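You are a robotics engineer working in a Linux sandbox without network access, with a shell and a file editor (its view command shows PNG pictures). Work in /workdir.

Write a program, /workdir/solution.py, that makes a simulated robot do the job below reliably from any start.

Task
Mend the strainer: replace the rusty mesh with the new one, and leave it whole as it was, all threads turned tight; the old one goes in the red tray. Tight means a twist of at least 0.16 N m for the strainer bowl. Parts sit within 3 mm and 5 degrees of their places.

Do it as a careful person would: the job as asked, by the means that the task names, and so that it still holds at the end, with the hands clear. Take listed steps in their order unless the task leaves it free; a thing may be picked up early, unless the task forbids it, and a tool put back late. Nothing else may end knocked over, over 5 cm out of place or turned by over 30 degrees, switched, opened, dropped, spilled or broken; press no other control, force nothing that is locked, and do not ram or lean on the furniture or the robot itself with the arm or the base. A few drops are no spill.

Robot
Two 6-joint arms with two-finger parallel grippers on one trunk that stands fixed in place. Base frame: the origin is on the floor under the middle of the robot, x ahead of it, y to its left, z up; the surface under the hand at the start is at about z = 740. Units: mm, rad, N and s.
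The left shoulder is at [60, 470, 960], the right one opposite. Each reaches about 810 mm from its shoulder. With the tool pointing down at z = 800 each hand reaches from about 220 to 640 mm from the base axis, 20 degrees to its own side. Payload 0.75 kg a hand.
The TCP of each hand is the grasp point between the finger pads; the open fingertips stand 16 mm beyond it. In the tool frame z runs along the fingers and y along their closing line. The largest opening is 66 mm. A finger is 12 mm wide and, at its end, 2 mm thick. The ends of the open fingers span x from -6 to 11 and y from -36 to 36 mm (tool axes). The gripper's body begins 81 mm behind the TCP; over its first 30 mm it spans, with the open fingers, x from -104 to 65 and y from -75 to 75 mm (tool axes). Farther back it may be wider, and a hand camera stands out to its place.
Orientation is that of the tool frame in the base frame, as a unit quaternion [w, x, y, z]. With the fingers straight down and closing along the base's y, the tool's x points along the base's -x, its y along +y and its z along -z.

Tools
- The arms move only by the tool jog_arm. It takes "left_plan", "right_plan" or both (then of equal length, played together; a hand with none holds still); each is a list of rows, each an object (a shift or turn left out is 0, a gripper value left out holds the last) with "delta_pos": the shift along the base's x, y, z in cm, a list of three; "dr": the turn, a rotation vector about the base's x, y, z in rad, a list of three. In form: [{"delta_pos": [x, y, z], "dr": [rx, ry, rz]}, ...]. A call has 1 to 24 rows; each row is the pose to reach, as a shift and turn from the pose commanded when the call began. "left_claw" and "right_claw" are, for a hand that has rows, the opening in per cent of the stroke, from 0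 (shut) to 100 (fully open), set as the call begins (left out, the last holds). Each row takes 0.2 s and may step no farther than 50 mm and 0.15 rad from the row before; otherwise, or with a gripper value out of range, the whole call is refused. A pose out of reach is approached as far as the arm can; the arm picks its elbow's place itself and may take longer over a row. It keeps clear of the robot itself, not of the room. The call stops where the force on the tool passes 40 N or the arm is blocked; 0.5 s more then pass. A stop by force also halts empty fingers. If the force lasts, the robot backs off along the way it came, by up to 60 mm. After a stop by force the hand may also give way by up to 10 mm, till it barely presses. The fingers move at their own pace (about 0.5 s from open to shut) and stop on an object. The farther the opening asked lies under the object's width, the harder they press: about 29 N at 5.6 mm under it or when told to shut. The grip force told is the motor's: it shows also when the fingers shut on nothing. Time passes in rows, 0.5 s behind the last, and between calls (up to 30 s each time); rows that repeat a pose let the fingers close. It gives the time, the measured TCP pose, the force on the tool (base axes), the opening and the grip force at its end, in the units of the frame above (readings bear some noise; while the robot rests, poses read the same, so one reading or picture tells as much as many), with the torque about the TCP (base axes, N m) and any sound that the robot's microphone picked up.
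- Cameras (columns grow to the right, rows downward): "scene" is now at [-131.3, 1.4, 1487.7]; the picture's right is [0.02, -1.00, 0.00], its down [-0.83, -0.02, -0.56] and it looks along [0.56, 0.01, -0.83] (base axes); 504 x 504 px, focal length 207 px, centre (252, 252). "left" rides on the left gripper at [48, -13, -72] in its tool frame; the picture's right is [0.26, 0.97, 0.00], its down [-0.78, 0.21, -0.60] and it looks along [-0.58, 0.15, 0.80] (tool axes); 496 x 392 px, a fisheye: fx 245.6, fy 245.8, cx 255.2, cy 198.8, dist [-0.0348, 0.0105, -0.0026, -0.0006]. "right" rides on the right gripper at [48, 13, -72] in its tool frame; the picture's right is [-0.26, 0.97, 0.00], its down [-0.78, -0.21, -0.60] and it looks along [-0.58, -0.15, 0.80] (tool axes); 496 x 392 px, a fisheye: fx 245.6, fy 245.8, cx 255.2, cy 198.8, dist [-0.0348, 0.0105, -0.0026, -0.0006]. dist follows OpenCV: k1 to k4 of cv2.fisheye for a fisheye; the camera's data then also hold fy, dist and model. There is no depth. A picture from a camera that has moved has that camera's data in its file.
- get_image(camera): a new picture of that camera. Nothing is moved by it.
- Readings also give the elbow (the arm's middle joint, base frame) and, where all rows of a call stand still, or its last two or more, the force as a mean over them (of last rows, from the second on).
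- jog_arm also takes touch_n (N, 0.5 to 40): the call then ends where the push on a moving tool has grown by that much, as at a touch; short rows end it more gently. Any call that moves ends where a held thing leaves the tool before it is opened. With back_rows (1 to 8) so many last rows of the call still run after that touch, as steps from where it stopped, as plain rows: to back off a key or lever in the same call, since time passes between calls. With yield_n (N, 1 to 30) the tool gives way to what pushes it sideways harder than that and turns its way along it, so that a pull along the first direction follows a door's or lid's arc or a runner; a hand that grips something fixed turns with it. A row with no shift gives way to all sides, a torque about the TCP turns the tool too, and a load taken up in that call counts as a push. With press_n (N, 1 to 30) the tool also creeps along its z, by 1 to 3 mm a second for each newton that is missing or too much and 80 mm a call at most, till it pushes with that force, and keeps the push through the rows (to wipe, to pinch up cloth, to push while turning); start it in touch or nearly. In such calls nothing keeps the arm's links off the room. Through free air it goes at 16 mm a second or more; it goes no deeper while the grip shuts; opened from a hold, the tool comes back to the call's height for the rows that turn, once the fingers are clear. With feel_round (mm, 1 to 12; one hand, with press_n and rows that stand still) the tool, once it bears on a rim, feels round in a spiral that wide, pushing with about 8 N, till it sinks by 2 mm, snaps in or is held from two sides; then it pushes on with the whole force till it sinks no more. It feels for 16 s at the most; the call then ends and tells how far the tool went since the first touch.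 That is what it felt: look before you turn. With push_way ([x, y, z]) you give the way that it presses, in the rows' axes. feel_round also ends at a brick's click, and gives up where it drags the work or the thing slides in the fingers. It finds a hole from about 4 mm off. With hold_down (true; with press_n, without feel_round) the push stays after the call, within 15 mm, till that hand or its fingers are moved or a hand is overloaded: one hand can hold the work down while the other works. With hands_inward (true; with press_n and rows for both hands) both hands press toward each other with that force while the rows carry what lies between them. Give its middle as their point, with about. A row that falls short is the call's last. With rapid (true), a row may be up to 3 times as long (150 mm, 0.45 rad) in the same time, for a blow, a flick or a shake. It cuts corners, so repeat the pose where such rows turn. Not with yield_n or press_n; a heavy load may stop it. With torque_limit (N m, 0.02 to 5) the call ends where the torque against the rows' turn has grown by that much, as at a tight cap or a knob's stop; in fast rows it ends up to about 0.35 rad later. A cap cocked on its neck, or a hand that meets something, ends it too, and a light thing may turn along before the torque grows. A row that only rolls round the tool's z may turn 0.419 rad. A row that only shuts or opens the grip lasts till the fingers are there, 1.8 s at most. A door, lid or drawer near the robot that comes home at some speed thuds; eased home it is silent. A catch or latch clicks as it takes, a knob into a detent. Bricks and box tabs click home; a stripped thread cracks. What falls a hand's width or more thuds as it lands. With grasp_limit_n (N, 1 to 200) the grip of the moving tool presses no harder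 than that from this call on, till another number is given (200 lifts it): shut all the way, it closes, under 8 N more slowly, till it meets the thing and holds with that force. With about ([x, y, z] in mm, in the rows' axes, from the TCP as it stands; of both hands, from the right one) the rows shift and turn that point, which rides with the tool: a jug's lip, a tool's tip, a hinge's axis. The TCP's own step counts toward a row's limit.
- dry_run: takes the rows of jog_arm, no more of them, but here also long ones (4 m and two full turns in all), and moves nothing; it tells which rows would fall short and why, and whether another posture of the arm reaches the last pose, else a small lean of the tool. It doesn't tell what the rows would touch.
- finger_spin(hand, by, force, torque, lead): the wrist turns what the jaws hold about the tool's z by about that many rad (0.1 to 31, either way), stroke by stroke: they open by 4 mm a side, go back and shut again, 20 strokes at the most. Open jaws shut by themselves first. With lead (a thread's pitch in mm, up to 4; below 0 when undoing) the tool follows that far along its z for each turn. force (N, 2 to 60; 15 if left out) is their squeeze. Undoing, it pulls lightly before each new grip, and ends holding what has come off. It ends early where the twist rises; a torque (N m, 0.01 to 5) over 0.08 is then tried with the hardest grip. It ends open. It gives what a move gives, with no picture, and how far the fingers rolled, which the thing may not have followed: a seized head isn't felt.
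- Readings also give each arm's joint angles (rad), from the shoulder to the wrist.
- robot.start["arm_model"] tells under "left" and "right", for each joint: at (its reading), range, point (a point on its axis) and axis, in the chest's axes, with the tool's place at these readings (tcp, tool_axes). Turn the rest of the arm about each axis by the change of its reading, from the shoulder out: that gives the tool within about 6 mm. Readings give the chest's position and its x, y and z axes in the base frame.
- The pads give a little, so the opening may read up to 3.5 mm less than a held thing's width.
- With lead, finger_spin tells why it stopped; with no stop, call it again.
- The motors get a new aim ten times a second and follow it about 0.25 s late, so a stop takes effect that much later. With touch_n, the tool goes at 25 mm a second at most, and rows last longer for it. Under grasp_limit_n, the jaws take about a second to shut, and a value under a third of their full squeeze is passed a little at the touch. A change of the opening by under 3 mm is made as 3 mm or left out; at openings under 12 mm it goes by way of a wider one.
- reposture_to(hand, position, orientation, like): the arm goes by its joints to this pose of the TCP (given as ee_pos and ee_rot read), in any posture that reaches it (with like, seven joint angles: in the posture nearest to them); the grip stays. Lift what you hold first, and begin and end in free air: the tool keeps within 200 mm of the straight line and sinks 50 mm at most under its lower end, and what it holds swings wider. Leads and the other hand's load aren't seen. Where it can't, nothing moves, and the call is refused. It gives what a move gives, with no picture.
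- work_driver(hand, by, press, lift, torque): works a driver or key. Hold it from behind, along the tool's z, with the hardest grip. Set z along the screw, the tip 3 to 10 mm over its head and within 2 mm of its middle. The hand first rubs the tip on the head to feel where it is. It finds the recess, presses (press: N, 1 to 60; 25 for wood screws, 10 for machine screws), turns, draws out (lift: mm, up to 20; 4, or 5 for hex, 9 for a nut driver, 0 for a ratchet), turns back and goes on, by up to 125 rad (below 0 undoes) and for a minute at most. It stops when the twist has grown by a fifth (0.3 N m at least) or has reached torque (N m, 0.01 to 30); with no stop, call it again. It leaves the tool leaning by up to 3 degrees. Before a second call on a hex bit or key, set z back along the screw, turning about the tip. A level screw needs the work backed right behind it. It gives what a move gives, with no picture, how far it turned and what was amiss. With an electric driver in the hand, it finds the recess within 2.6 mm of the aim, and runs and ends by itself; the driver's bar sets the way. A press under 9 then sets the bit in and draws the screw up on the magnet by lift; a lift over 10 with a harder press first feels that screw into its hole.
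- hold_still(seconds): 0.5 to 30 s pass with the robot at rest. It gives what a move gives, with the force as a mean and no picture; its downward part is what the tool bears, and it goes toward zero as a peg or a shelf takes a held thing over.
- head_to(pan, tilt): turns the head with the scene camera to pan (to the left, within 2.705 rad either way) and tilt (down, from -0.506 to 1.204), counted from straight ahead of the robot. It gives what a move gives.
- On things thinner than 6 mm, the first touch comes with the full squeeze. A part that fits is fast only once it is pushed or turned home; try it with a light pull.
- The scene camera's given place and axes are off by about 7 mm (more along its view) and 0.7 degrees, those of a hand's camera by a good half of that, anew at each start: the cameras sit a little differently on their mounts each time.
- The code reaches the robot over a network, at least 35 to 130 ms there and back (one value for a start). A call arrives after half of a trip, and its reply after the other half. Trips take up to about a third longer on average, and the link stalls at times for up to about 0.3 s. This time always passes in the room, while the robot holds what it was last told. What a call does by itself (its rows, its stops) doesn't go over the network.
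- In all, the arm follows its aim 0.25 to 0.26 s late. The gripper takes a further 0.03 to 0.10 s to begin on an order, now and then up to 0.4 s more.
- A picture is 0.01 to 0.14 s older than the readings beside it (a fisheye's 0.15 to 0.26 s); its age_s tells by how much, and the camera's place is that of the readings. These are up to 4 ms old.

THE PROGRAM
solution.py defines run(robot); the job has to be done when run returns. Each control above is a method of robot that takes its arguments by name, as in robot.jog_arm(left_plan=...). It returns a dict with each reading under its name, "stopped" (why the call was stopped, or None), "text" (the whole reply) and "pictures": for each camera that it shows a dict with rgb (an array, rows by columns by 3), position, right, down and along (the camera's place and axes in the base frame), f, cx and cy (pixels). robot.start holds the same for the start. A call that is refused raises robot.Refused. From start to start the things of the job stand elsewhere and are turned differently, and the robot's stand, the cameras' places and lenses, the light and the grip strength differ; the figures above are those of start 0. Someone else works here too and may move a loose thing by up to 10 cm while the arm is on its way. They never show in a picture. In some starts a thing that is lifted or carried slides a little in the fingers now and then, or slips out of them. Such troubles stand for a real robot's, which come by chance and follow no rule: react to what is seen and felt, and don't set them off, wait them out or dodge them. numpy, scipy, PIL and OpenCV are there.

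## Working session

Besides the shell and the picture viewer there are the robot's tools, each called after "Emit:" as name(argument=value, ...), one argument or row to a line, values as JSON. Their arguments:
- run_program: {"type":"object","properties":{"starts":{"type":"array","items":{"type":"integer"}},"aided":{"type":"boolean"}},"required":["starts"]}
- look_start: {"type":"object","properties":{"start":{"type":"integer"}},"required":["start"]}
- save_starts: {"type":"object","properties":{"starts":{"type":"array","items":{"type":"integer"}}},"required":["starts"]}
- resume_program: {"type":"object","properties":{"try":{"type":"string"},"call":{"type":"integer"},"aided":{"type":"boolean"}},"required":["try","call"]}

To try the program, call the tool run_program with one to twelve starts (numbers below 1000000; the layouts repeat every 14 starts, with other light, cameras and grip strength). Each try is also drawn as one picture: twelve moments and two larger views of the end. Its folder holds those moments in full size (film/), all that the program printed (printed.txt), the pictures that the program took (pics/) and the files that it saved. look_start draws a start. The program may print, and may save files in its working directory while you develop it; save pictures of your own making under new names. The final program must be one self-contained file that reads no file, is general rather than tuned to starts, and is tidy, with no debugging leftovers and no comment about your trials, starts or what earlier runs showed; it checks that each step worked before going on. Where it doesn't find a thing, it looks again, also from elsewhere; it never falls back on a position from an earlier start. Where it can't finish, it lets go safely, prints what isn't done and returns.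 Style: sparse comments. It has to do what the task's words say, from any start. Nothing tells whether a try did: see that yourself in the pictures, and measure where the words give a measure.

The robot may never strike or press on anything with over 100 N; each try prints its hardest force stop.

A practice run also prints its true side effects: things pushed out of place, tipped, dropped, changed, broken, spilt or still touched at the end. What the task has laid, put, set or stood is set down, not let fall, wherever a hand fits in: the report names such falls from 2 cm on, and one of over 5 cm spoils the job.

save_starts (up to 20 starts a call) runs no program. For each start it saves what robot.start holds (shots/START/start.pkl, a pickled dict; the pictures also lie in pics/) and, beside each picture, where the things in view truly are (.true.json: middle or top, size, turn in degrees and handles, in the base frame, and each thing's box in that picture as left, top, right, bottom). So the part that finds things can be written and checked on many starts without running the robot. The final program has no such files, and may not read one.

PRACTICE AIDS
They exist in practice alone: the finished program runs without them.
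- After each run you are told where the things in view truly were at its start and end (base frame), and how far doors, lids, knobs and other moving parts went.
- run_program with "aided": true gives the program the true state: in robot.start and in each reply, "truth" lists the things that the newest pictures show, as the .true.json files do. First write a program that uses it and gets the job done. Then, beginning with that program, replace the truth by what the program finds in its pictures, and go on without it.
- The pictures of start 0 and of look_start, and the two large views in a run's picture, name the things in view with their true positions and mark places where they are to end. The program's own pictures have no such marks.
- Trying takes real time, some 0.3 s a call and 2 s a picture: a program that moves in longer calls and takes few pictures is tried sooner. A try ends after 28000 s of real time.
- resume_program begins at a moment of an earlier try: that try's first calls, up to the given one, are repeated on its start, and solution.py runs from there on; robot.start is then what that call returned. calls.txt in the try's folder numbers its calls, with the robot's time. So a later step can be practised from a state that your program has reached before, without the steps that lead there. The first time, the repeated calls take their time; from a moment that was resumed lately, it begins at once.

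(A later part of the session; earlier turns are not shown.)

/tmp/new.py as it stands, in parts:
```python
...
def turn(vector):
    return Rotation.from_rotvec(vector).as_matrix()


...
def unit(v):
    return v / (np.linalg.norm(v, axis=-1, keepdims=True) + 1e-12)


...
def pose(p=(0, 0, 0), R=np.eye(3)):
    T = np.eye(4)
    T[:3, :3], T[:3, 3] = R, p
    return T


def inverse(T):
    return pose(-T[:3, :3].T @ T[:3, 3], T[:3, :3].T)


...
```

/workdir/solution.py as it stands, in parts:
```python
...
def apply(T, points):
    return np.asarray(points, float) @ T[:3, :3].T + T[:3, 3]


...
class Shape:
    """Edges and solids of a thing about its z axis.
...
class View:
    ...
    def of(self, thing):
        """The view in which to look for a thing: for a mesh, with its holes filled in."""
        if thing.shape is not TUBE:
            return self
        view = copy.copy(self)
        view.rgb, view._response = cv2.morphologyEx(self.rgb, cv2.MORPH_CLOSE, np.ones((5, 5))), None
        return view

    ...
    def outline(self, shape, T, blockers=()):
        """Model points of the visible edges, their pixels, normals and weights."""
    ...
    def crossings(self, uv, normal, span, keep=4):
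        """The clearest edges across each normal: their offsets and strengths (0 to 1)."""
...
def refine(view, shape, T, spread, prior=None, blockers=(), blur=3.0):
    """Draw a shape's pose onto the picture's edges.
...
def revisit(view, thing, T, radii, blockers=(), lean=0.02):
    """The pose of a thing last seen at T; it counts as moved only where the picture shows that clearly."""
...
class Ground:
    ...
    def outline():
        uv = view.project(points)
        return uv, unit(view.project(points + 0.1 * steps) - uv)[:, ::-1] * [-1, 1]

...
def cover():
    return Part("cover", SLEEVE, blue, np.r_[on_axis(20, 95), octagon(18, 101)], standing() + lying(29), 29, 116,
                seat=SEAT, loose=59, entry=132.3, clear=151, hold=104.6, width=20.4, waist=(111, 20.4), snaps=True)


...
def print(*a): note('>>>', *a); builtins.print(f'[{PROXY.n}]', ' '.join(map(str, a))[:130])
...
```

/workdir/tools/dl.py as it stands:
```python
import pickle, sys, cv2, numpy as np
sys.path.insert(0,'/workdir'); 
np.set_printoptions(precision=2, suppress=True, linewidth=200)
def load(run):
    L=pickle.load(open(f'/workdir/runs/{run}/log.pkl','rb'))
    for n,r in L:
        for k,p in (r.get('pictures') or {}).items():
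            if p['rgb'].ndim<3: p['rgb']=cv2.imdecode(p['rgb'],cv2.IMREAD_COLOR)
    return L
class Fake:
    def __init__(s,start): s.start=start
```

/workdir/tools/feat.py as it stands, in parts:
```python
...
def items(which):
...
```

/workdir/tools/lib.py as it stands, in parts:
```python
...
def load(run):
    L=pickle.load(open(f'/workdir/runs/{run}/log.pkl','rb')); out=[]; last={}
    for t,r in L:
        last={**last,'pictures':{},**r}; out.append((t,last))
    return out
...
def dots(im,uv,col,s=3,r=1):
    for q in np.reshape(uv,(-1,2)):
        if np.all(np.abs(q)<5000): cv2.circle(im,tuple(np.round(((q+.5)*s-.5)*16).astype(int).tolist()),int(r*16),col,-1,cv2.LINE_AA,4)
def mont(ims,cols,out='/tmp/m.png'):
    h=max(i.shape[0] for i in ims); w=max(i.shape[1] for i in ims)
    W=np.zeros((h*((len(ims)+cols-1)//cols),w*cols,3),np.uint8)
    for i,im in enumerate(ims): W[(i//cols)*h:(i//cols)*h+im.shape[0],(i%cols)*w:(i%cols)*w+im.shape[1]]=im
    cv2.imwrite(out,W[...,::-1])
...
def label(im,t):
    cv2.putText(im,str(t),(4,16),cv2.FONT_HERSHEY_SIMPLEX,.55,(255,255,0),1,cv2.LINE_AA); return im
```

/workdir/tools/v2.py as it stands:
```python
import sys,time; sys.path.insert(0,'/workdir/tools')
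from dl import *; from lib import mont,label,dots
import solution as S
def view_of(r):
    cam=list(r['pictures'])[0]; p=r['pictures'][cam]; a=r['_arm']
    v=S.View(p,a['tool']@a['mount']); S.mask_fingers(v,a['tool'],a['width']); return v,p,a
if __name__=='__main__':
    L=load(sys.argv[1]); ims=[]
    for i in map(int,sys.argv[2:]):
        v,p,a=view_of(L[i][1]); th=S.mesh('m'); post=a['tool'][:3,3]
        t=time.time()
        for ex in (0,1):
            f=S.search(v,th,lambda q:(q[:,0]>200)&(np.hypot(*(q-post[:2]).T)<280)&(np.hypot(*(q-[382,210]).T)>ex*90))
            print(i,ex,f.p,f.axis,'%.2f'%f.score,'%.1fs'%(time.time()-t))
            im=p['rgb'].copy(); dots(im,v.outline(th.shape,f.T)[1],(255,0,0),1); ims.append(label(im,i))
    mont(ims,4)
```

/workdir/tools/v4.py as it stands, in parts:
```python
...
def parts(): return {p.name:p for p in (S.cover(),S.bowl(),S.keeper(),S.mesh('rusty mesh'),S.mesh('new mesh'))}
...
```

```bash
cd /workdir && cat src/70_job.py
```

```text
# ---------------------------------------------------------------- the job

THREAD = 6 * math.pi
ROLL = 2.8
STIFF, TIGHT = 0.42, 0.5


class Job(Handler):
    def __init__(self, robot):
        super().__init__(robot)
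        self.screwed = THREAD

    def see_both(self, view):
        """Measure the held part and the head in one picture."""
        part = self.right.held
        self.see_held(self.right, view)
        self.see_head(view, [] if part in self.stack else [(part.shape, part.T)])
        note("rel", part.name, (inverse(self.H) @ part.T)[:3, 3])

    def count_as_on(self, part):
        """Note that the part now rests loosely on the head."""
        self.stack.append(part)
        part.level = part.loose
        if part is self.bowl:
            self.screwed = 0.0

    def count_turn(self, by):
        self.screwed = max(0.0, self.screwed + by)
        self.bowl.level = np.interp(self.screwed, [0, THREAD], [self.bowl.loose, self.bowl.seat])

    def foot_height(self):
        return apply(inverse(self.H) @ self.right.tool, self.right.grasp[:3, 3])[2]

    def lift_clear(self, part):
        """Draw the held part straight up along the head's axis."""
        arm = self.right
        for height in (part.entry + 4, part.clear + 15):
            if self.foot_height() < height - 3:
                rel = inverse(self.H) @ arm.tool @ arm.grasp
                G = shifted(arm.tool, self.H[:3, :3] @ (height * Z - apply(rel, part.hold * Z) + part.hold * Z))
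                arm.move(arm.in_reach(G), step=8, free=False)
                note("lifted", height - self.foot_height())

    def steady(self, part):
        """Hold the head down by a corner of its plate with the left hand, well away from the part."""
        arm, above = self.left, apply(self.H, (part.level + part.hold + 90) * Z)

        def worth(G):
            gap = np.linalg.norm(apply(G, HAND) - above, axis=1).min()
            return min(1, 2 * arm.comfort(G), self.clearance(G, fingers=SHUT) / 10) * min(gap, 140)

        poses = [hand_pose(corner, arm.outward(corner) + swing, tilt) @ pose(R=turn(roll * Z))
                 for corner in apply(grounded(self.H), rectangle(71, 46, PLATE))
                 for swing in (0, 0.4, -0.4, 0.8, -0.8, 1.2, -1.2) for tilt in (0.45, 0.6, 0.75, 0.3)
                 for roll in (1.6, -1.6, 2.6, -2.6)]
        poses = [G for G in sorted(poses, key=worth, reverse=True)[:20] if worth(G) > 50 and self.way(arm, G)]
        if not poses:
            raise Trouble("the left hand cannot get at the strainer's plate")
        note("steady", worth(poses[0]), apply(inverse(grounded(self.H)) @ poses[0], TIP), math.acos(-poses[0][2, 2]))
        arm.grip(0)
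        self.travel(arm, shifted(poses[0], 15 * Z))
        self.steadied = True
        arm.move(shifted(poses[0], -3 * Z), step=4, free=False)
        for force in (5, 10, 15):
            arm.push(-force * Z)
            note("bear", arm.miss(poses[0], TIP))
        if abs(arm.miss(poses[0], TIP)[2]) > 9:
            raise Trouble("the left hand missed the strainer's plate")

    def let_up(self):
        if self.steadied:
            self.rest(self.right)
            self.rest(self.left)
            self.steadied = False

    def unsnap(self):
        """Pull at a snapped part harder and harder; False if it holds, or brings the head up with it."""
        arm, start = self.right, self.foot_height()
        heavy, give = (21, 5) if self.steadied else (15, 1.5)
        self.link.sounds = ""
        for force in np.arange(3.5, 34, 2.5):
            arm.push(force * Z)
            risen = self.foot_height() - start
            note("pull", force, risen)
            if "pop" in self.link.sounds or force < heavy and risen > 5:
                return True
            if force > heavy and risen > give:
                break
        return False

    def comes_free(self):
        """Lift a loose part a little, and a little more; False if it stays down."""
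        G, start = self.right.tool, self.foot_height()
        for height in (8, 12, 16):
            self.right.move(shifted(G, height * Z), step=3, free=False)
            note("pull", height, self.foot_height() - start)
            if self.foot_height() > start + 5:
                return True
        return False

    def take_off(self, part, later=()):
        arm = self.right
        if part.stuck:
            self.steady(part)
        self.see_both(self.pick_upright(arm, part, [*self.head_places(part), *later]))
        if not (self.unsnap() if part.snaps else self.comes_free()):
            arm.push(-2 * Z)
            part.stuck = part.snaps
            if part is self.bowl:
                self.count_turn(1.0)
            raise Trouble(f"the {part.name} does not come off")
        self.stack.remove(part)
        self.see_both(arm.look())
        self.lift_clear(part)
        self.let_up()

    def remove(self, part):
        if part in self.stack:
            self.take_off(part)
            self.park(self.right)

    def grip_bowl(self, roll):
        """Turn the open hand to this roll, centre it on the bowl and shut it."""
        arm = self.right

        def centred(view):
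            R = aligned(arm.tool, -Z)[:3, :3]
            return arm.in_reach(pose(apply(self.see_head(view), (SEAT + 60) * Z), R))

        arm.grip(arm.STROKE)
        arm.roll(roll - arm.q[5])
        for _ in range(4):
            G = self.align(arm, centred, 1.5, np.zeros(3), tries=6, upward=7)
            if arm.close_on(self.bowl.width) and flat(arm.miss(G)) < 3.5:
                return
            arm.grip(arm.STROKE)
        self.head_lost = True
        raise Trouble("the fingers missed the bowl")

    def reach_for_bowl(self):
        arm = self.right

        def grip(T):
            point = apply(T, 60 * Z)
            return arm.in_reach(pose(point, attitude(arm.outward(point))))

        self.hover(arm, self.bowl, grip)
        arm.move(grip(self.bowl.T))

    def leave_bowl(self):
        self.right.relax()
        self.right.grip(self.right.STROKE)
        self.right.roll(-self.right.q[5])
        self.rise(self.right, 75)

    def undo_stroke(self, gently):
        """Turn the bowl back by one stroke; gives the turn, or 0 if the bowl resists.

        Once loose it is held lightly, since a hard grip makes the head walk over the table.
        """
        arm = self.right
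        self.grip_bowl(ROLL)
        before = arm.q[5]
        try:
            if gently and arm.roll(-0.45, 0.05) > STIFF:
                return 0.0
            note("squeeze", self.link.readings["right_finger_force"], arm.width)
            arm.grip(0, squeeze=8)
            note("squeeze", self.link.readings["right_finger_force"], arm.width)
            arm.roll(-ROLL - arm.q[5], 0.3, torque_limit=STIFF)
        except Stopped:
            return 0.0
        finally:
            self.count_turn(arm.q[5] - before)
        return before - arm.q[5]

    def unscrew(self):
        self.reach_for_bowl()
        needed, done = self.screwed + 3, 0.0
        while done < needed:
            turned = self.undo_stroke(gently=not done)
            note("stroke", turned, self.link.readings["right_moment"][2])
            if not turned:
                break
            done += turned
        self.leave_bowl()

    def remove_bowl(self):
        if self.bowl in self.stack and self.screwed > 0:
            self.unscrew()
        self.remove(self.bowl)

    def in_tray(self, part):
        return part in self.loose_parts() and in_rectangle(part.middle, self.tray.T, 55, 45)

    def tray_floor(self):
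        return at_height(self.tray.T[:3, 3], TABLE + 4)

    def discard(self):
        arm, part = self.right, self.old
        if self.in_tray(part):
            return
        (self.take_off if part in self.stack else self.take_up)(part, [self.tray_floor()])
        for _ in range(3):
            place, swing = self.choose(arm, [self.tray_floor()], -10)
            self.travel(arm, self.holding_at(arm, place + 50 * Z, swing=swing))
            view = arm.look()
            if self.sees_tray(view, [(part.shape, self.see_held(arm, view))]):
                break
            self.tray.T = self.scan(self.tray)[1]
        else:
            raise Trouble("the tray is not where it seems to be")
        self.set_down(arm, self.tray_floor(), swing)
        if not self.in_tray(part):
            raise Trouble("the rusty mesh is not in the tray")

    def take_up(self, part, later=()):
        self.make_handy(part)
        self.pick_upright(self.right, part, later or self.head_places(part))
        self.rise(self.right, 30)

    def hold_over(self, height, tolerance):
        """Bring the held part's foot onto the head's axis at this height."""
        arm = self.right

        def goal(view=None):
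            if view:
                self.see_both(view)
            return self.holding_at(arm, apply(self.H, height * Z), self.H[:3, 2])

        arm.move(goal())
        self.align(arm, goal, tolerance, arm.grasp[:3, 3])

    def lower_onto(self, part):
        """Lower the held part in stages, circling wider and wider where it sticks; True once it is down."""
        arm = self.right
        stages = {max(height, part.loose - 3) for height in (part.entry - 6, part.entry - 15, 0)}
        for stage in sorted(stages, reverse=True):
            rel = inverse(self.H) @ arm.tool @ arm.grasp
            guided = rel[2, 3] < part.entry
            step = at_height(-apply(rel, guided * part.hold * Z), stage - rel[2, 3])
            goal = shifted(arm.tool, self.H[:3, :3] @ step)
            for radius in (0, 2, 3.5) if guided else (0, 2, 3.5, 5):
                circle = [shifted(goal, radius * heading(k * math.pi / 5)) for k in range(11 if radius else 0)]
                arm.move(*circle, goal, step=6, free=False)
                note("work", stage, radius, self.foot_height())
                if self.foot_height() < max(stage + 3, part.loose + (4.5 if part.snaps else 2)):
                    break
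            if self.foot_height() > max(stage + 3, part.loose + 4.5):
                return False
            self.see_both(arm.look())
            if self.foot_height() > max(stage, part.loose) + 7:
                return False
        return True

    def put_on(self, part):
        arm = self.right
        self.take_up(part)
        self.travel(arm, self.holding_at(arm, apply(self.H, (part.clear + 20) * Z)))
        self.hold_over(part.clear + 12, 2.5)
        for _ in range(3):
            self.hold_over(part.entry + 5, 1.3)
            if self.lower_onto(part):
                return self.count_as_on(part)
            self.see_both(arm.look())
        raise Trouble(f"the {part.name} does not go on")

    def press_home(self, part):
        """Press the gripped part harder and harder until it snaps in; else try it with a light pull."""
        arm = self.right
        self.link.sounds = ""
        for force in np.arange(5, 31, 2.5):
            arm.push(-force * Z)
            note("press", force, self.foot_height())
            if "snap" in self.link.sounds:
                return
        home = self.foot_height()
        arm.push(4 * Z)
        if self.foot_height() > home + 2.5:
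            arm.push(-2 * Z)
            raise Trouble(f"the {part.name} does not snap in")

    def fit(self, part):
        arm = self.right
        if part not in self.stack:
            self.put_on(part)
        elif part.snaps:
            self.pick_upright(arm, part, self.head_places(part))
        if part.snaps:
            self.press_home(part)
            part.level = part.seat
        if arm.held:
            self.release(arm)
        self.check_stack(arm.look())

    def screw_stroke(self):
        """Turn the bowl on by one stroke, the slower the nearer the thread's end; gives the twist if tight, else 0."""
        arm, twist, firm = self.right, 0.0, 0.0
        self.grip_bowl(-ROLL)
        arm.push(-3 * Z)
        if self.screwed + 2 * ROLL < THREAD - 1.5:
            arm.grip(0, squeeze=10)
        while arm.q[5] < ROLL - (0 if twist > 0.15 else 0.1):
            before = arm.q[5]
            step = 0.03 if twist > 0.15 else 0.12 if self.screwed > THREAD - 1.8 else 0.9
            twist = arm.roll(min(step, ROLL + 0.05 - before), 0.3)
            self.count_turn(arm.q[5] - before)
            firm = firm + step if twist > 0.15 else 0.0
            note("screw", self.screwed, twist)
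            if twist > TIGHT or firm > 0.8 and twist > 0.25:
                return twist
        return 0.0

    def fit_bowl(self):
        if self.bowl not in self.stack:
            self.fit(self.bowl)
        self.reach_for_bowl()
        twist = 0.0
        while not twist and self.screwed < THREAD + 14:
            twist = self.screw_stroke()
        self.leave_bowl()
        if not twist or self.screwed < THREAD - 3:
            self.remove_bowl()
            raise Trouble("the bowl did not take the thread")
        print(f"The bowl is tight at {twist:.2f} N m.")

    def finish(self):
        self.locate_head()
        if self.stack != [self.new, self.keeper, self.bowl, self.cover]:
            raise Trouble("the strainer is not whole")
        view = self.look_down(self.old.middle, 50, 110)
        if not self.sees_tray(view, [(TUBE, self.see_part(view, self.old))]):
            self.tray.T = self.scan(self.tray)[1]
        self.discard()
        for arm in self.arms:
            self.rest(arm)

    def free_hands(self):
        """Leave both hands empty and up, with what they held set down."""
        for arm in self.arms:
            part = arm.held
            if part and arm.width < 5:
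                part.T, part.lost, arm.held = arm.tool @ arm.grasp, True, None
            elif part in self.stack:
                self.release(arm)
            elif part:
                if not arm.holds:
                    arm.count_as_slid()
                if flat(arm.tool[:3, 3] - self.H[:3, 3]) < 50:
                    self.lift_clear(part)
                self.let_up()
                self.park(arm)
            if apply(arm.tool, TIP)[2] < TABLE + 200:
                arm.grip(arm.STROKE)
                self.rise(arm, TABLE + 200 - apply(arm.tool, TIP)[2])
            self.let_up()

    def lies_seated(self, part):
        """Whether a part that was lost near the head has dropped onto its seat."""
        if part.T is None or flat(part.middle - self.H[:3, 3]) > 200:
            return False
        view = self.look_down(self.H[:3, 3], 70, 190)
        T = self.see_head(view, [(part.shape, self.H @ pose(part.loose * Z))]) @ pose(part.loose * Z)
        fit = track(view, part, T, 3, lean=0.03)
        note("seated", fit.p - T[:3, 3], fit.score, fit.weakest)
        return fit.weakest > 0.62 and np.linalg.norm(fit.p - T[:3, 3]) < 8

    def recover(self):
        """Free the hands and find again whatever has moved."""
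        self.free_hands()
        if not self.surveyed:
            self.survey()
        if self.head_lost:
            self.locate_head()
        for part in self.parts:
            if part.lost and part not in self.stack:
                if self.lies_seated(part):
                    self.count_as_on(part)
                else:
                    self.locate(part)
            part.lost = False

    def attempt(self, name, step):
        for retry in range(6):
            try:
                if retry:
                    self.recover()
                step()
                return True
            except Trouble as trouble:
                print(f"While {name}: {trouble}.")
        return False

    def give_up(self):
        try:
            self.free_hands()
            for arm in self.arms:
                self.rest(arm)
        except Trouble as trouble:
            print(f"While letting go: {trouble}.")

    def steps(self):
        return [("finding the strainer", self.survey),
                ("sighting it with the left hand", lambda: self.calibrate(self.left)),
                ("sighting it with the right hand", lambda: self.calibrate(self.right)),
                ("fetching the new mesh", lambda: self.make_handy(self.new)),
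                ("taking off the cover", lambda: self.remove(self.cover)),
                ("taking off the bowl", self.remove_bowl),
                ("taking off the keeper", lambda: self.remove(self.keeper)),
                ("putting the rusty mesh in the tray", self.discard),
                ("putting on the new mesh", lambda: self.fit(self.new)),
                ("pressing on the keeper", lambda: self.fit(self.keeper)),
                ("screwing on the bowl", self.fit_bowl),
                ("pressing on the cover", lambda: self.fit(self.cover)),
                ("checking the work", self.finish)]


def run(robot):
    job = Job(robot)
    steps = job.steps()
    for k, (name, step) in enumerate(steps):
        if not job.attempt(name, step):
            job.give_up()
            print("Not done:", "; ".join(name for name, _ in steps[k:]) + ".")
            return
    print("The strainer is mended.")
```

```bash
cd /workdir && cat > tools/v7.py <<'E'
"""overlay of a loose part's fit with per-point support. usage: v7.py run part zoom idx..."""
import sys; sys.path.insert(0,'/workdir/tools')
from dl import *; from lib import mont,label,dots
from v2 import view_of
from v4 import parts
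import solution as S, math
L=load(sys.argv[1]); P=parts()[sys.argv[2]]; z=float(sys.argv[3]); ims=[]
for i in map(int,sys.argv[4:]):
    v,p,a=view_of(L[i][1]); T=a['parts'][P.name]
    f=S.revisit(v.of(P),P,T,(7,22),lean=.08)
    pts,uv,n,w=v.outline(P.shape,f.T); off,st=v.crossings(uv,n,3); sup=(st*np.exp(-.5*off**2)).max(1)
    print(i,f.p,f.axis*57.3,round(f.score,2),round(f.weakest,2))
    im=cv2.resize(p['rgb'],None,fx=z,fy=z,interpolation=cv2.INTER_CUBIC)
    dots(im,uv[sup>.5],(0,255,0),z,1); dots(im,uv[sup<=.5],(255,0,0),z,1)
    c=uv.mean(0)*z; x=int(np.clip(c[0]-300,0,im.shape[1]-600)); y=int(np.clip(c[1]-330,0,im.shape[0]-600))
    ims.append(label(im[y:y+600,x:x+600].copy(),i))
mont(ims,min(3,len(ims)))
E
OMP_NUM_THREADS=1 python3 tools/v7.py 061_start401 cover 3 516 496 417; grep -n "def mont" -A8 tools/lib.py
```

```text
516 [ 317.  -202.6  767.4] [ 55.6 -13.8   1.2] 0.54 0.43
496 [ 551.7 -332.4  768.3] [ 1.3 57.3  0.6] 0.65 0.52
417 [600.    4.  763.9] [ 22.3 -52.7   2.9] 0.69 0.65
44:def mont(ims,cols,out='/tmp/m.png'):
45-    h=max(i.shape[0] for i in ims); w=max(i.shape[1] for i in ims)
46-    W=np.zeros((h*((len(ims)+cols-1)//cols),w*cols,3),np.uint8)
47-    for i,im in enumerate(ims): W[(i//cols)*h:(i//cols)*h+im.shape[0],(i%cols)*w:(i%cols)*w+im.shape[1]]=im
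48-    cv2.imwrite(out,W[...,::-1])
49-def pics(log,cam):
50-    return [(i,r,r['pictures'][cam]) for i,(t,r) in enumerate(log) if cam in r.get('pictures',{})]
51-def label(im,t):
52-    cv2.putText(im,str(t),(4,16),cv2.FONT_HERSHEY_SIMPLEX,.55,(255,255,0),1,cv2.LINE_AA); return im
```

View /tmp/v.png

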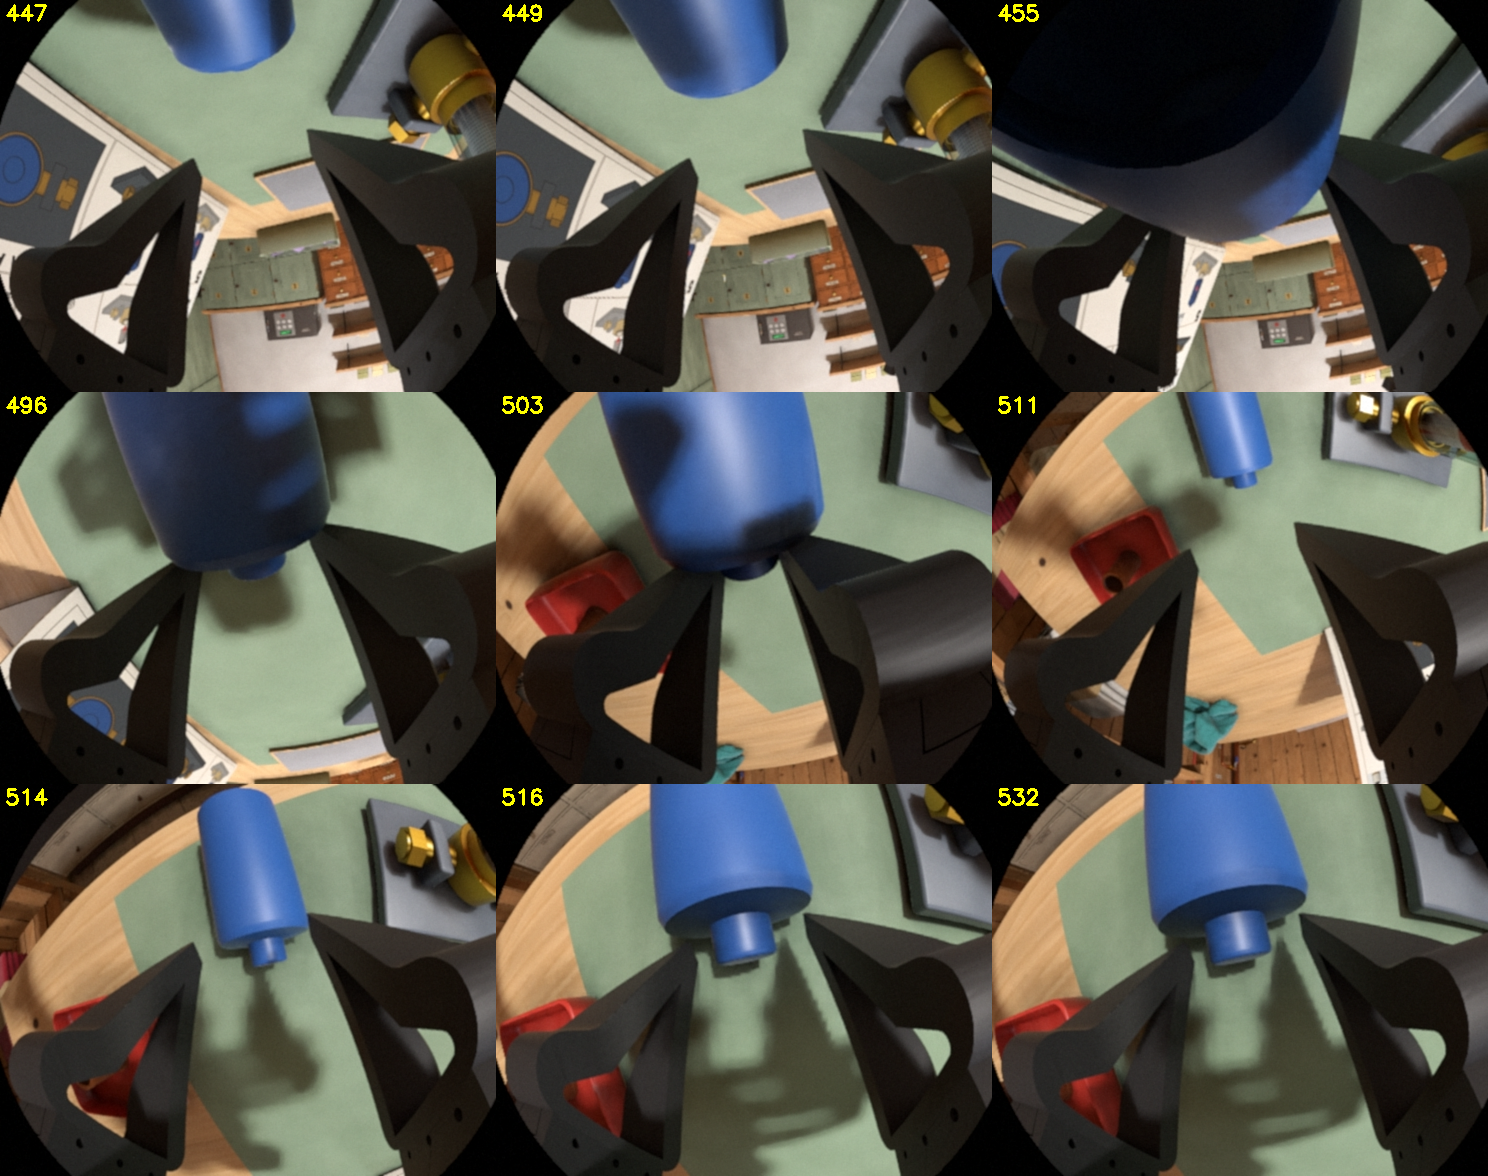

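View /tmp/m.png

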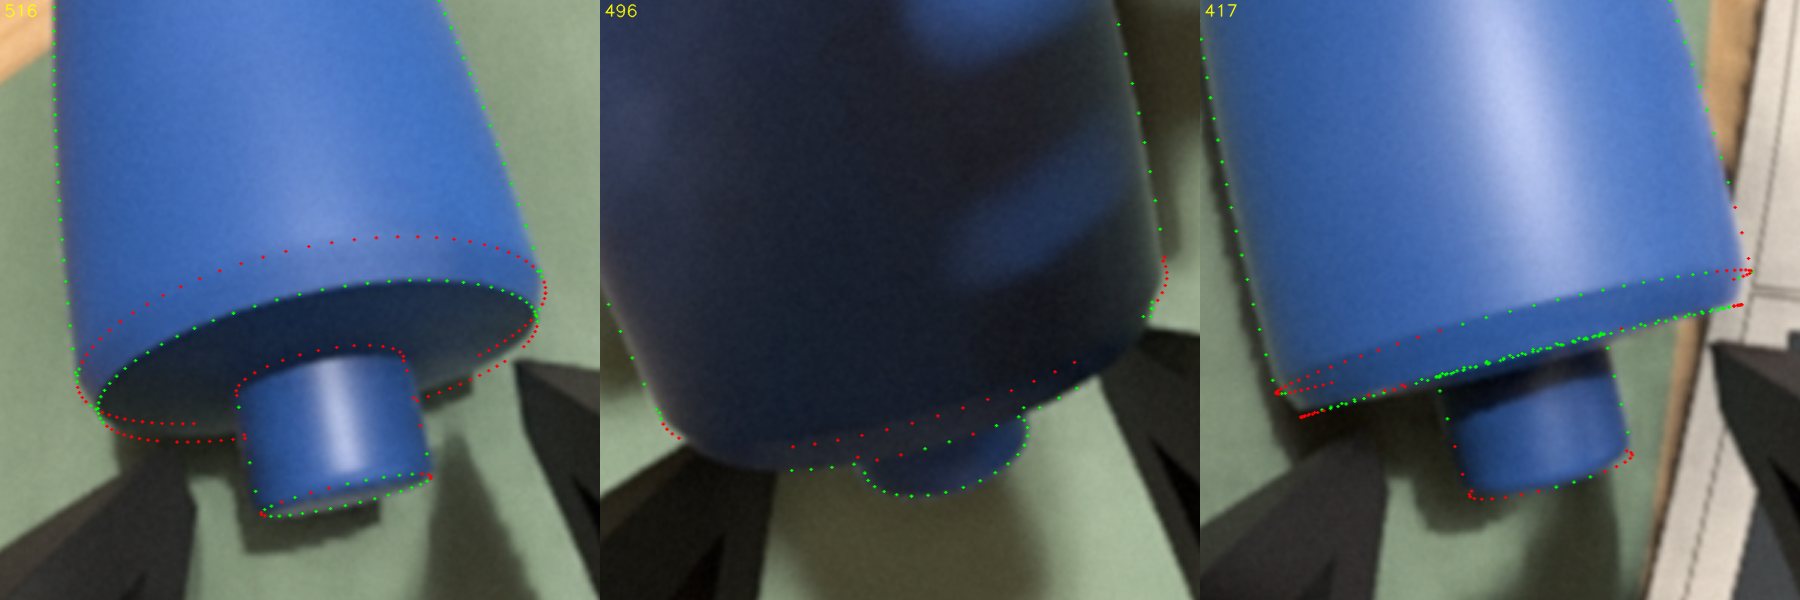

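```bash
cd /workdir && grep -l "erect cover" runs/*/notes.txt | head -30; ls runs | wc -l; df -h /workdir | tail -1; nproc
```

```text
runs/034_start149/notes.txt
runs/034_start152/notes.txt
runs/036_start216/notes.txt
runs/036_start218/notes.txt
runs/036_start222/notes.txt
runs/054_start353/notes.txt
runs/055_start365/notes.txt
runs/061_start401/notes.txt
222
/dev/vda        252G   12G   70G  15% /
2
```

```bash
cd /workdir && cat > tools/covset.py <<'E'
import sys,re,pickle; sys.path.insert(0,'/workdir/tools')
from dl import *
import solution as S
out=[]
for run in '034_start149 034_start152 036_start216 036_start218 036_start222 054_start353 055_start365 061_start401 061_start400 061_start402 061_start404 061_start405 061_start409 061_start413 060_start390 060_start391 060_start395'.split():
    try: L=load(run)
    except Exception as e: print(run,e); continue
    n=0
    for i,(name,r) in enumerate(L):
        a=r.get('_arm')
        if not a or 'cover' in a['stack']: continue
        nxt=next((x['_arm'] for _,x in L[i+1:] if '_arm' in x),None)
        T=a['tool']@a['grasp'] if a['held']=='cover' else a['parts']['cover']
        if T is None or np.linalg.norm(S.apply(T,110*S.Z)-a['tool'][:3,3])>90: continue
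        out.append((run,i,{'pictures':r['pictures'],'_arm':a},T,a['held']=='cover')); n+=1
    print(run,n)
pickle.dump(out,open('/tmp/covset.pkl','wb'))
E
OMP_NUM_THREADS=1 python3 tools/covset.py; for r in 034_start149 034_start152 036_start216 036_start218 036_start222 054_start353 055_start365; do grep -h "erect cover\|>>>" runs/$r/notes.txt | cut -c1-140; echo; done
```

```text
034_start149 [Errno 2] No such file or directory: '/workdir/runs/034_start149/log.pkl'
034_start152 [Errno 2] No such file or directory: '/workdir/runs/034_start152/log.pkl'
036_start216 [Errno 2] No such file or directory: '/workdir/runs/036_start216/log.pkl'
036_start218 [Errno 2] No such file or directory: '/workdir/runs/036_start218/log.pkl'
036_start222 [Errno 2] No such file or directory: '/workdir/runs/036_start222/log.pkl'
054_start353 33
055_start365 16
061_start401 46
061_start400 14
061_start402 13
061_start404 14
061_start405 12
061_start409 21
061_start413 14
060_start390 13
060_start391 15
060_start395 18
[84 144s] >>> While taking off the cover: INJECTED DROP.
[176 284s] >>> While taking off the keeper: INJECTED DROP.
[448 593s] erect cover right 0.994 0 0
[471 627s] erect cover right 0.939 0 0
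[492 655s] erect cover right 0.941 0 0
[513 682s] erect cover right 0.94 0 0
[543 719s] erect cover right 0.94 0 0
[569 750s] >>> While pressing on the cover: the cover cannot be brought within the right hand's reach.
[571 754s] erect cover right 0.941 0 0
[601 788s] erect cover right 0.94 0 0
[622 814s] erect cover right 0.938 0 0
[644 843s] erect cover right 0.94 0 0
[672 876s] erect cover right 0.894 0 3.14
[703 925s] >>> While pressing on the cover: the cover cannot be brought within the right hand's reach.
[705 928s] erect cover right 0.94 0 3.14
[731 961s] erect cover right 0.939 0 3.14
[761 996s] erect cover right 0.939 0 3.14
[789 1029s] erect cover right 0.939 0 3.14
[817 1062s] erect cover right 0.939 0 3.14
[841 1093s] >>> While pressing on the cover: the cover cannot be brought within the right hand's reach.
[843 1097s] erect cover right 0.94 0 3.14
[871 1131s] erect cover right 0.94 0 3.14
[900 1167s] erect cover right 0.939 0 3.14
[930 1201s] erect cover right 0.939 0 3.14
[956 1233s] erect cover right 0.94 0 3.14
[985 1268s] >>> While pressing on the cover: the cover cannot be brought within the right hand's reach.
[987 1271s] erect cover right 0.94 0 3.14
[1018 1308s] erect cover right 0.939 0 3.14
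[1048 1345s] erect cover right 0.939 0 3.14
[1077 1380s] erect cover right 0.94 0 3.14
[1097 1407s] erect cover right 0.939 0 3.14
[1120 1435s] >>> While pressing on the cover: the cover cannot be brought within the right hand's reach.
[1123 1442s] >>> NOT DONE pressing on the cover

[51 99s] >>> While taking off the cover: INJECTED DROP.
[149 250s] >>> While taking off the keeper: INJECTED DROP.
[342 502s] erect cover right 0.985 0 0
[368 537s] erect cover right 0.94 0 0
[393 570s] erect cover right 0.94 0 0
[412 596s] erect cover right 1.33 0.62 0
[417 604s] >>> While pressing on the cover: the cover is not where it was.
[425 619s] erect cover right 1.41 0.62 0

[79 157s] >>> While taking off the cover: INJECTED SLIP.
[145 261s] >>> While taking off the bowl: INJECTED SLIP.
[178 322s] >>> While taking off the keeper: INJECTED SLIP.
[253 414s] >>> While pressing on the keeper: the keeper is not where it was.
[470 686s] erect cover right 1.55 (0 3.14 0.55)
[495 722s] erect cover right 2.49 (0.62 0 0)

[72 157s] >>> While taking off the cover: INJECTED SLIP.
[154 287s] >>> While taking off the bowl: INJECTED SLIP.
[351 674s] >>> While screwing on the bowl: INJECTED SLIP.
[492 872s] erect cover right 1.64 (-0.6 0 -0.28)
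[511 895s] >>> While pressing on the cover: the fingers missed the cover.
[519 909s] erect cover right 2.5 (0.62 0 0)

[73 143s] >>> While taking off the cover: INJECTED SLIP.
[206 332s] >>> While putting on the new mesh: the new mesh is not where it was.
[305 475s] >>> While screwing on the bowl: the right arm was stopped: stopped in row 4 (right hand): the held thing left the tool; the comma
[325 521s] >>> While screwing on the bowl: the right arm was stopped: stopped in row 6 (right hand): the held thing left the tool; the comma
[483 733s] >>> While pressing on the cover: the cover is not where it was.
[491 746s] erect cover right 1.95 (0 0 0)
[511 773s] >>> While pressing on the cover: INJECTED SLIP.
[519 785s] erect cover right 1.99 (0 0 0)
[540 815s] erect cover right 2.36 (0.62 0 -0.28)

[461 1056s] erect cover left 1.17 (0.3 0 -0.55)
[484 1094s] erect cover left 2.49 (0.62 0 0)

[65 142s] >>> While taking off the cover: the right arm was stopped: stopped in row 7 (right hand): the held thing left the tool; the comman
[351 514s] erect cover right 2.36 (0.62 0 0)
```

```bash
cd /workdir && cat > tools/covfit.py <<'E'
import sys,pickle,time; sys.path.insert(0,'/workdir/tools')
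from dl import *
from v2 import view_of
import solution as S
D=pickle.load(open('/tmp/covset.pkl','rb'))
def shape(R,zs,rt,zt,rk,zk,shoulder=True,base=True):
    return S.Shape(rims=[(R,0)]+[(R,zs)]*shoulder+[(rt,zt)]+[(rk,zt)]*base+[(rk,zk)],walls=[(R,0,zs),(rt,zs,zt),(rk,zt,zk)])
V=[]
for run,i,r,T,held in D:
    v,p,a=view_of(r)
    f=S.revisit(v,S.cover(),T,(7,),lean=.08)
    if f.score>.5: V.append((run,i,v,f.T,f.score,f.weakest,f.T[2,2]>.9))
up=np.array([x[6] for x in V]); print(len(V),up.sum())
def ev(sh,sel):
    F=[S.refine(V[k][2],sh,V[k][3],[.08,.08,1e-3,3,3,3],blur=2) for k in sel]
    return np.array([[f.score,f.weakest] for f in F])
def rep(name,sh):
    s=ev(sh,range(len(V)))
    print(name,*[f"{t}: score {s[m,0].mean():.3f} weakest mean {s[m,1].mean():.3f} min {s[m,1].min():.3f} p10 {np.percentile(s[m,1],10):.3f}|" for t,m in (('up',up),('lying',~up))])
rep('old',S.SLEEVE)
sel=list(np.where(up)[0][::4])+list(np.where(~up)[0][::2])
x=np.array([29,96,27,101,10.35,116]); best=ev(shape(*x),sel)[:,0].mean()
for step in (1,.5,.25):
    for rnd in range(2):
        for k in range(6):
            for sg in (1,-1):
                while True:
                    y=x.copy(); y[k]+=sg*step*(.4 if k in(0,2,4) else 1); s=ev(shape(*y),sel)[:,0].mean()
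                    if s>best: x,best=y,s
                    else: break
    print(step,np.round(x,2).tolist(),best,flush=True)
rep('new',shape(*x)); rep('noshoulder',shape(*x,shoulder=False))
E
time OMP_NUM_THREADS=1 python3 tools/covfit.py
```

```text
223 161
old up: score 0.686 weakest mean 0.623 min 0.446 p10 0.558| lying: score 0.674 weakest mean 0.589 min 0.417 p10 0.491|
1 [28.6, 97.0, 27.0, 101.0, 9.95, 117.0] 0.7228789723094607
0.5 [28.8, 97.0, 27.0, 101.0, 9.95, 116.5] 0.7287889422134761
0.25 [28.8, 97.0, 27.1, 101.0, 10.05, 116.75] 0.7302106152578706
new up: score 0.751 weakest mean 0.698 min 0.409 p10 0.611| lying: score 0.705 weakest mean 0.644 min 0.326 p10 0.456|
noshoulder up: score 0.761 weakest mean 0.718 min 0.466 p10 0.623| lying: score 0.735 weakest mean 0.665 min 0.257 p10 0.348|
real	0m56.172s
user	0m54.169s
sys	0m1.889s
```

```bash
cd /workdir && for f in runs/0[3-6]*/notes.txt; do grep -B1 -H "is not where it was" $f | grep -v "is not where\|^--" | grep -v "\] head" | sed 's/runs.//; s/.notes.txt-/ /' ; done | awk '{print $(NF-1), $NF, $0}' | sort -n | cut -c1-130 | tail -32
```

```text
0.133 0.113 046_start345 [300 459s] bowl [ 365.  -208.   751.7] [ 0.9 -0.7 57.3] 0.133 0.113
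0.147 0.0965 041_start339 [253 395s] keeper [ 528.6 -272.6  738. ] [-0.2 -0.1 57.3] 0.147 0.0965
0.151 0.129 036_start222 [206 332s] new mesh [278.9 167.8 747.4] [-1.2 -0.9 57.3] 0.151 0.129
0.155 0.139 041_start311 [302 525s] keeper [ 511.8 -301.5  739.7] [ 0.1 -0.4 57.3] 0.155 0.139
0.191 0.17 036_start216 [253 414s] keeper [ 535.6 -241.1  745. ] [-0.3 -0.1 57.3] 0.191 0.17
0.192 0.145 061_start407 [255 411s] bowl [ 373.2 -225.2  757.7] [-0.1  1.1 57.3] 0.192 0.145
0.199 0.147 030_start107 [247 346s] keeper [ 609.3 -311.9  736.9] [ 0.3  0.4 57.3] 0.199 0.147
0.204 0.149 061_start401 [433 624s] cover [ 535.5 -192.3  747.4] [-0.6  0.3 57.3] 0.204 0.149
0.212 0.202 032_start124 [333 538s] rusty mesh [ 487.  -376.2  751.8] [ 0.2 -0.4 57.3] 0.212 0.202
0.217 0.167 030_start104 [223 326s] keeper [ 608.6 -396.9  742.2] [ 0.   0.4 57.3] 0.217 0.167
0.223 0.195 046_start341 [33 89s] new mesh [394.  214.2 741.4] [-0.2  0.1 57.3] 0.223 0.195
0.224 0.172 055_start375 [270 442s] new mesh [ 502.6 -226.   752.5] [-0.3 -0.9 57.3] 0.224 0.172
0.226 0.196 035_start204 [33 86s] new mesh [415.6 255.  751.1] [-0.5 -0.  57.3] 0.226 0.196
0.233 0.2 030_start102 [230 347s] keeper [ 632.9 -326.8  748.1] [ 0.1 -0.4 57.3] 0.233 0.2
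0.256 0.22 061_start441 [198 315s] new mesh [345.5  -9.9 756.1] [ 0.3 -0.3 57.3] 0.256 0.22
0.272 0.23 033_start142 [239 415s] new mesh [305.7  21.8 740. ] [-1.1  0.5 57.3] 0.272 0.23
0.283 0.257 032_start111 [348 536s] rusty mesh [ 331.8 -136.2  734.1] [-0.6  0.5 57.3] 0.283 0.257
0.341 0.289 036_start212 [238 418s] new mesh [360.2  31.9 750.5] [-1.   1.5 57.3] 0.341 0.289
0.342 0.297 055_start374 [272 411s] keeper [284.4  81.6 726.7] [-0.1  0.2 57.3] 0.342 0.297
0.373 0.0387 061_start401 [469 667s] cover [ 557.7 -323.2  790.6] [ -5.5  55.9 -11.1] 0.373 0.0387
0.383 0.347 034_start144 [295 485s] keeper [308.2  48.6 756.2] [ 26.4  37.9 -34. ] 0.383 0.347
0.391 0.367 049_start344 [320 500s] bowl [ 286.8 -180.3  755.2] [-2.4  1.  57.2] 0.391 0.367
0.401 0.379 036_start222 [483 733s] cover [349.8 -67.1 756.9] [ 3.   1.  57.2] 0.401 0.379
0.404 0.34 048_start344 [372 590s] bowl [ 567.8 -229.3  737.4] [-0.1  0.6 57.3] 0.404 0.34
0.475 0.391 034_start152 [417 604s] cover [ 414.2 -135.5  772.5] [ 47.6 -31.7  -3.6] 0.475 0.391
0.483 0.445 030_start100 [240 360s] keeper [ 485.3 -516.3  744.5] [-0.7  0.  57.3] 0.483 0.445
0.512 0.319 034_start144 [258 428s] keeper [297.7  68.8 773.6] [-42.6  -2.6 -38.2] 0.512 0.319
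0.543 0.253 039_start311 [102 234s] new mesh [ 185.6 -463.4  756.5] [ 0.4 57.3  1.2] 0.543 0.253
0.544 0.428 061_start401 [516 732s] cover [ 317.  -202.6  767.4] [ 55.6 -13.8   1.2] 0.544 0.428
0.563 0.421 061_start401 [532 759s] cover [ 316.4 -202.1  768.7] [ 55.5 -14.1   0. ] 0.563 0.421
0.575 0.444 061_start401 [588 844s] cover [ 316.2 -202.6  768.6] [ 55.6 -14.    0.1] 0.575 0.444
0.722 0.447 041_start325 [35 73s] new mesh [275.3 220.6 754.8] [56.9  6.7 -0.5] 0.722 0.447
```

```bash
cd /workdir && python3 - <<'E'
s=open('tools/covfit.py').read()
s=s[:s.index("rep('old'")]+'''
sel=np.where(~up)[0]
o=ev(S.SLEEVE,sel); n=ev(shape(28.8,97,27.1,101,10.05,116.7),sel)
for k in np.argsort(n.sum(1))[:16]: print(V[sel[k]][:2],np.round(o[k],2).tolist(),np.round(n[k],2).tolist())
sel=np.where(up)[0]
o=ev(S.SLEEVE,sel); n=ev(shape(28.8,97,27.1,101,10.05,116.7),sel)
for k in np.argsort(n.sum(1))[:6]: print(V[sel[k]][:2],np.round(o[k],2).tolist(),np.round(n[k],2).tolist())
d=[]
for k in sel:
    a=S.refine(V[k][2],S.SLEEVE,V[k][3],[.08,.08,1e-3,3,3,3],blur=2); b=S.refine(V[k][2],shape(28.8,97,27.1,101,10.05,116.7),V[k][3],[.08,.08,1e-3,3,3,3],blur=2)
    e=S.unit((a.p-V[k][2].eye)*[1,1,0]); d.append([(b.p-a.p)@e,(b.p-a.p)[2],(S.apply(b.T,110*S.Z)-S.apply(a.T,110*S.Z))@e])
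print(np.round(np.mean(d,0),2).tolist(),np.round(np.std(d,0),2).tolist())
'''
open('tools/covfit2.py','w').write(s)
E
OMP_NUM_THREADS=1 python3 tools/covfit2.py
```

```text
223 161
('061_start401', 424) [0.54, 0.51] [0.46, 0.4]
('054_start353', 58) [0.56, 0.53] [0.48, 0.42]
('054_start353', 65) [0.55, 0.52] [0.48, 0.42]
('054_start353', 56) [0.55, 0.51] [0.49, 0.43]
('054_start353', 60) [0.57, 0.53] [0.48, 0.44]
('054_start353', 54) [0.57, 0.53] [0.51, 0.45]
('054_start353', 62) [0.58, 0.54] [0.5, 0.45]
('054_start353', 50) [0.63, 0.56] [0.54, 0.47]
('054_start353', 52) [0.63, 0.58] [0.57, 0.52]
('061_start401', 467) [0.62, 0.43] [0.64, 0.47]
('061_start401', 532) [0.56, 0.42] [0.66, 0.57]
('061_start401', 516) [0.54, 0.42] [0.65, 0.58]
('061_start401', 588) [0.57, 0.44] [0.65, 0.58]
('061_start401', 449) [0.8, 0.78] [0.68, 0.59]
('061_start401', 447) [0.65, 0.57] [0.68, 0.6]
('061_start401', 480) [0.67, 0.58] [0.7, 0.62]
('055_start365', 364) [0.52, 0.45] [0.48, 0.41]
('061_start413', 68) [0.59, 0.48] [0.66, 0.55]
('061_start404', 356) [0.63, 0.51] [0.67, 0.55]
('061_start404', 51) [0.6, 0.52] [0.66, 0.58]
('054_start353', 324) [0.59, 0.46] [0.65, 0.59]
('061_start404', 353) [0.61, 0.54] [0.67, 0.6]
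[-0.51, -0.21, 0.09] [0.27, 0.2, 0.14]
```

```bash
cd /workdir && cat > /tmp/ov.py <<'E'
exec(open('/workdir/tools/covfit.py').read().split("V=[]")[0])
from lib import mont,label,dots
sh=shape(28.8,97,27.1,101,10.05,116.7); z=3; ims=[]
for run,i,r,T,held in D:
    if (run,i) in (('061_start401',424),('054_start353',58),('055_start365',364)):
        v,p,a=view_of(r); f=S.revisit(v,S.cover(),T,(7,),lean=.08); f=S.refine(v,sh,f.T,[.08,.08,1e-3,3,3,3],blur=2)
        pts,uv,n,w=v.outline(sh,f.T); off,st=v.crossings(uv,n,3); sup=(st*np.exp(-.5*off**2)).max(1)
        im=cv2.resize(p['rgb'],None,fx=z,fy=z,interpolation=cv2.INTER_CUBIC)
        dots(im,uv[sup>.5],(0,255,0),z,1); dots(im,uv[sup<=.5],(255,0,0),z,1)
        c=uv.mean(0)*z; x=int(np.clip(c[0]-300,0,im.shape[1]-600)); y=int(np.clip(c[1]-330,0,im.shape[0]-600))
        ims.append(label(im[y:y+600,x:x+600].copy(),i))
mont(ims,3)
E
OMP_NUM_THREADS=1 python3 /tmp/ov.py
```

```text
(no output)
```

View /tmp/m.png

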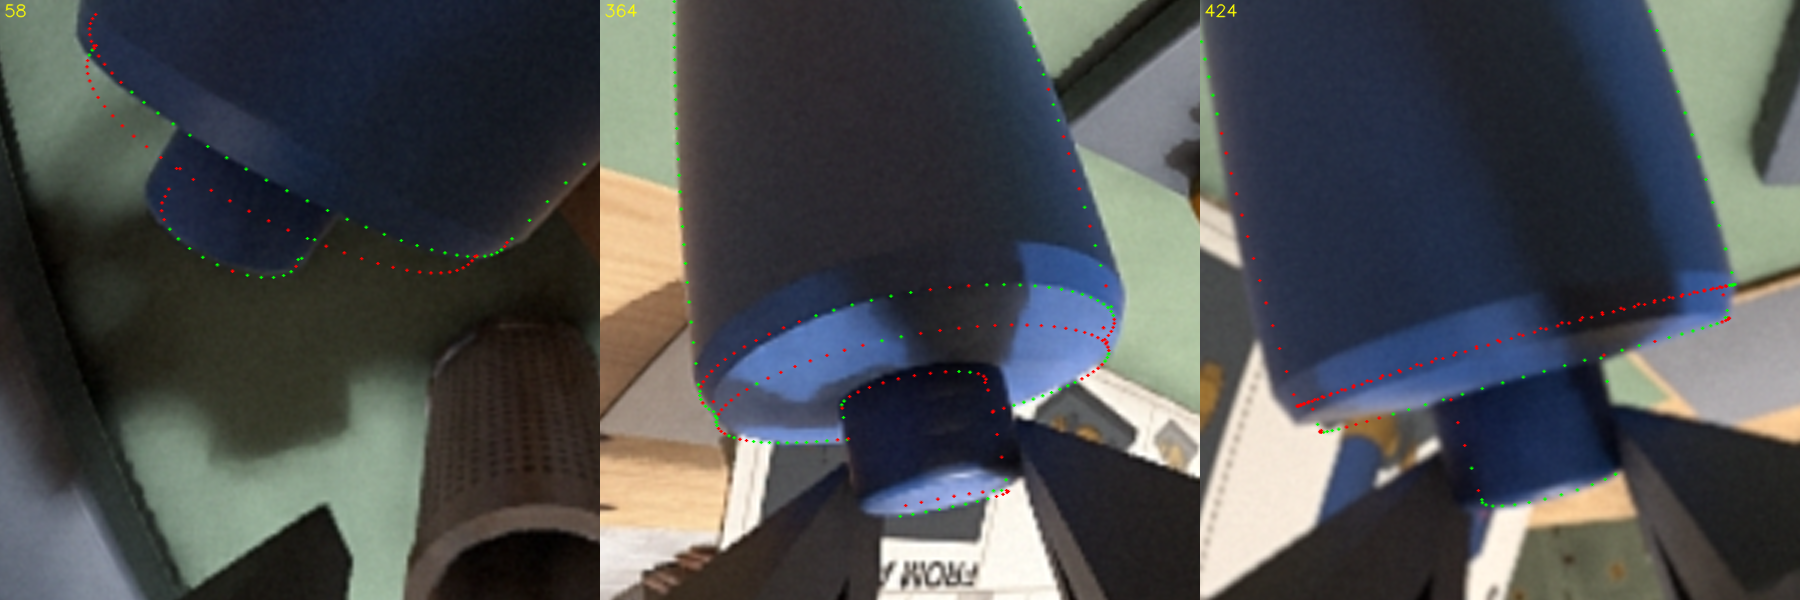

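```bash
cd /workdir && cat > /tmp/ov2.py <<'E'
exec(open('/workdir/tools/covfit.py').read().split("V=[]")[0])
x=(28.8,97,27.1,101,10.05,116.7)
M={'old':S.SLEEVE,'new':shape(*x),'nosh':shape(*x,shoulder=False)}
rng=np.random.default_rng(0); res={k:[] for k in M}; tags=[]
for run,i,r,T,held in D[::2]:
    v,p,a=view_of(r); c=S.cover(); c.shape=M['new']
    top=S.pose(108*S.Z)
    starts=[T@top@S.pose(rng.normal(0,2,3),S.turn(rng.normal(0,.03,3)))@S.inverse(top) for _ in range(8)]
    best=max((S.refine(v,c.shape,T0,[.08,.08,1e-3,4,4,4],blur=5) for T0 in starts+[T]),key=S.SCORE)
    best=S.refine(v,c.shape,best.T,[.08,.08,1e-3,4,4,4],blur=2)
    if best.score<.5: print('skip',run,i,best.score); continue
    starts=[best.T@top@S.pose(rng.normal(0,1.5,3),S.turn(rng.normal(0,.02,3)))@S.inverse(top) for _ in range(3)]
    for T0 in starts:
        tags.append(best.T[2,2]>.9)
        for k,sh in M.items():
            c.shape=sh; f=S.revisit(v,c,T0,(7,22),lean=.08)
            res[k].append([f.score,f.weakest,np.linalg.norm(S.apply(f.T,108*S.Z)-S.apply(best.T,108*S.Z))])
tags=np.array(tags)
for k,a in res.items():
    a=np.array(a)
    for t,m in (('up',tags),('lying',~tags)):
        b=a[m]; print(k,t,len(b),'score %.3f weakest %.3f  min-mean %.3f  err mean %.2f  >2mm %.3f'%(b[:,0].mean(),b[:,1].mean(),b[:,:2].mean(1).min(),b[:,2].mean(),(b[:,2]>2).mean()))
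E
time OMP_NUM_THREADS=1 python3 /tmp/ov2.py
```

```text
skip 054_start353 7 0.2527466558099846
skip 054_start353 332 0.216251531454492
skip 061_start401 433 0.19159174418876054
old up 237 score 0.682 weakest 0.620  min-mean 0.535  err mean 0.29  >2mm 0.000
old lying 99 score 0.676 weakest 0.589  min-mean 0.482  err mean 1.17  >2mm 0.182
new up 237 score 0.750 weakest 0.699  min-mean 0.605  err mean 0.04  >2mm 0.000
new lying 99 score 0.750 weakest 0.694  min-mean 0.574  err mean 0.49  >2mm 0.081
nosh up 237 score 0.760 weakest 0.719  min-mean 0.589  err mean 0.15  >2mm 0.000
nosh lying 99 score 0.785 weakest 0.731  min-mean 0.291  err mean 0.60  >2mm 0.061
real	1m2.206s
user	1m1.460s
sys	0m0.664s
```

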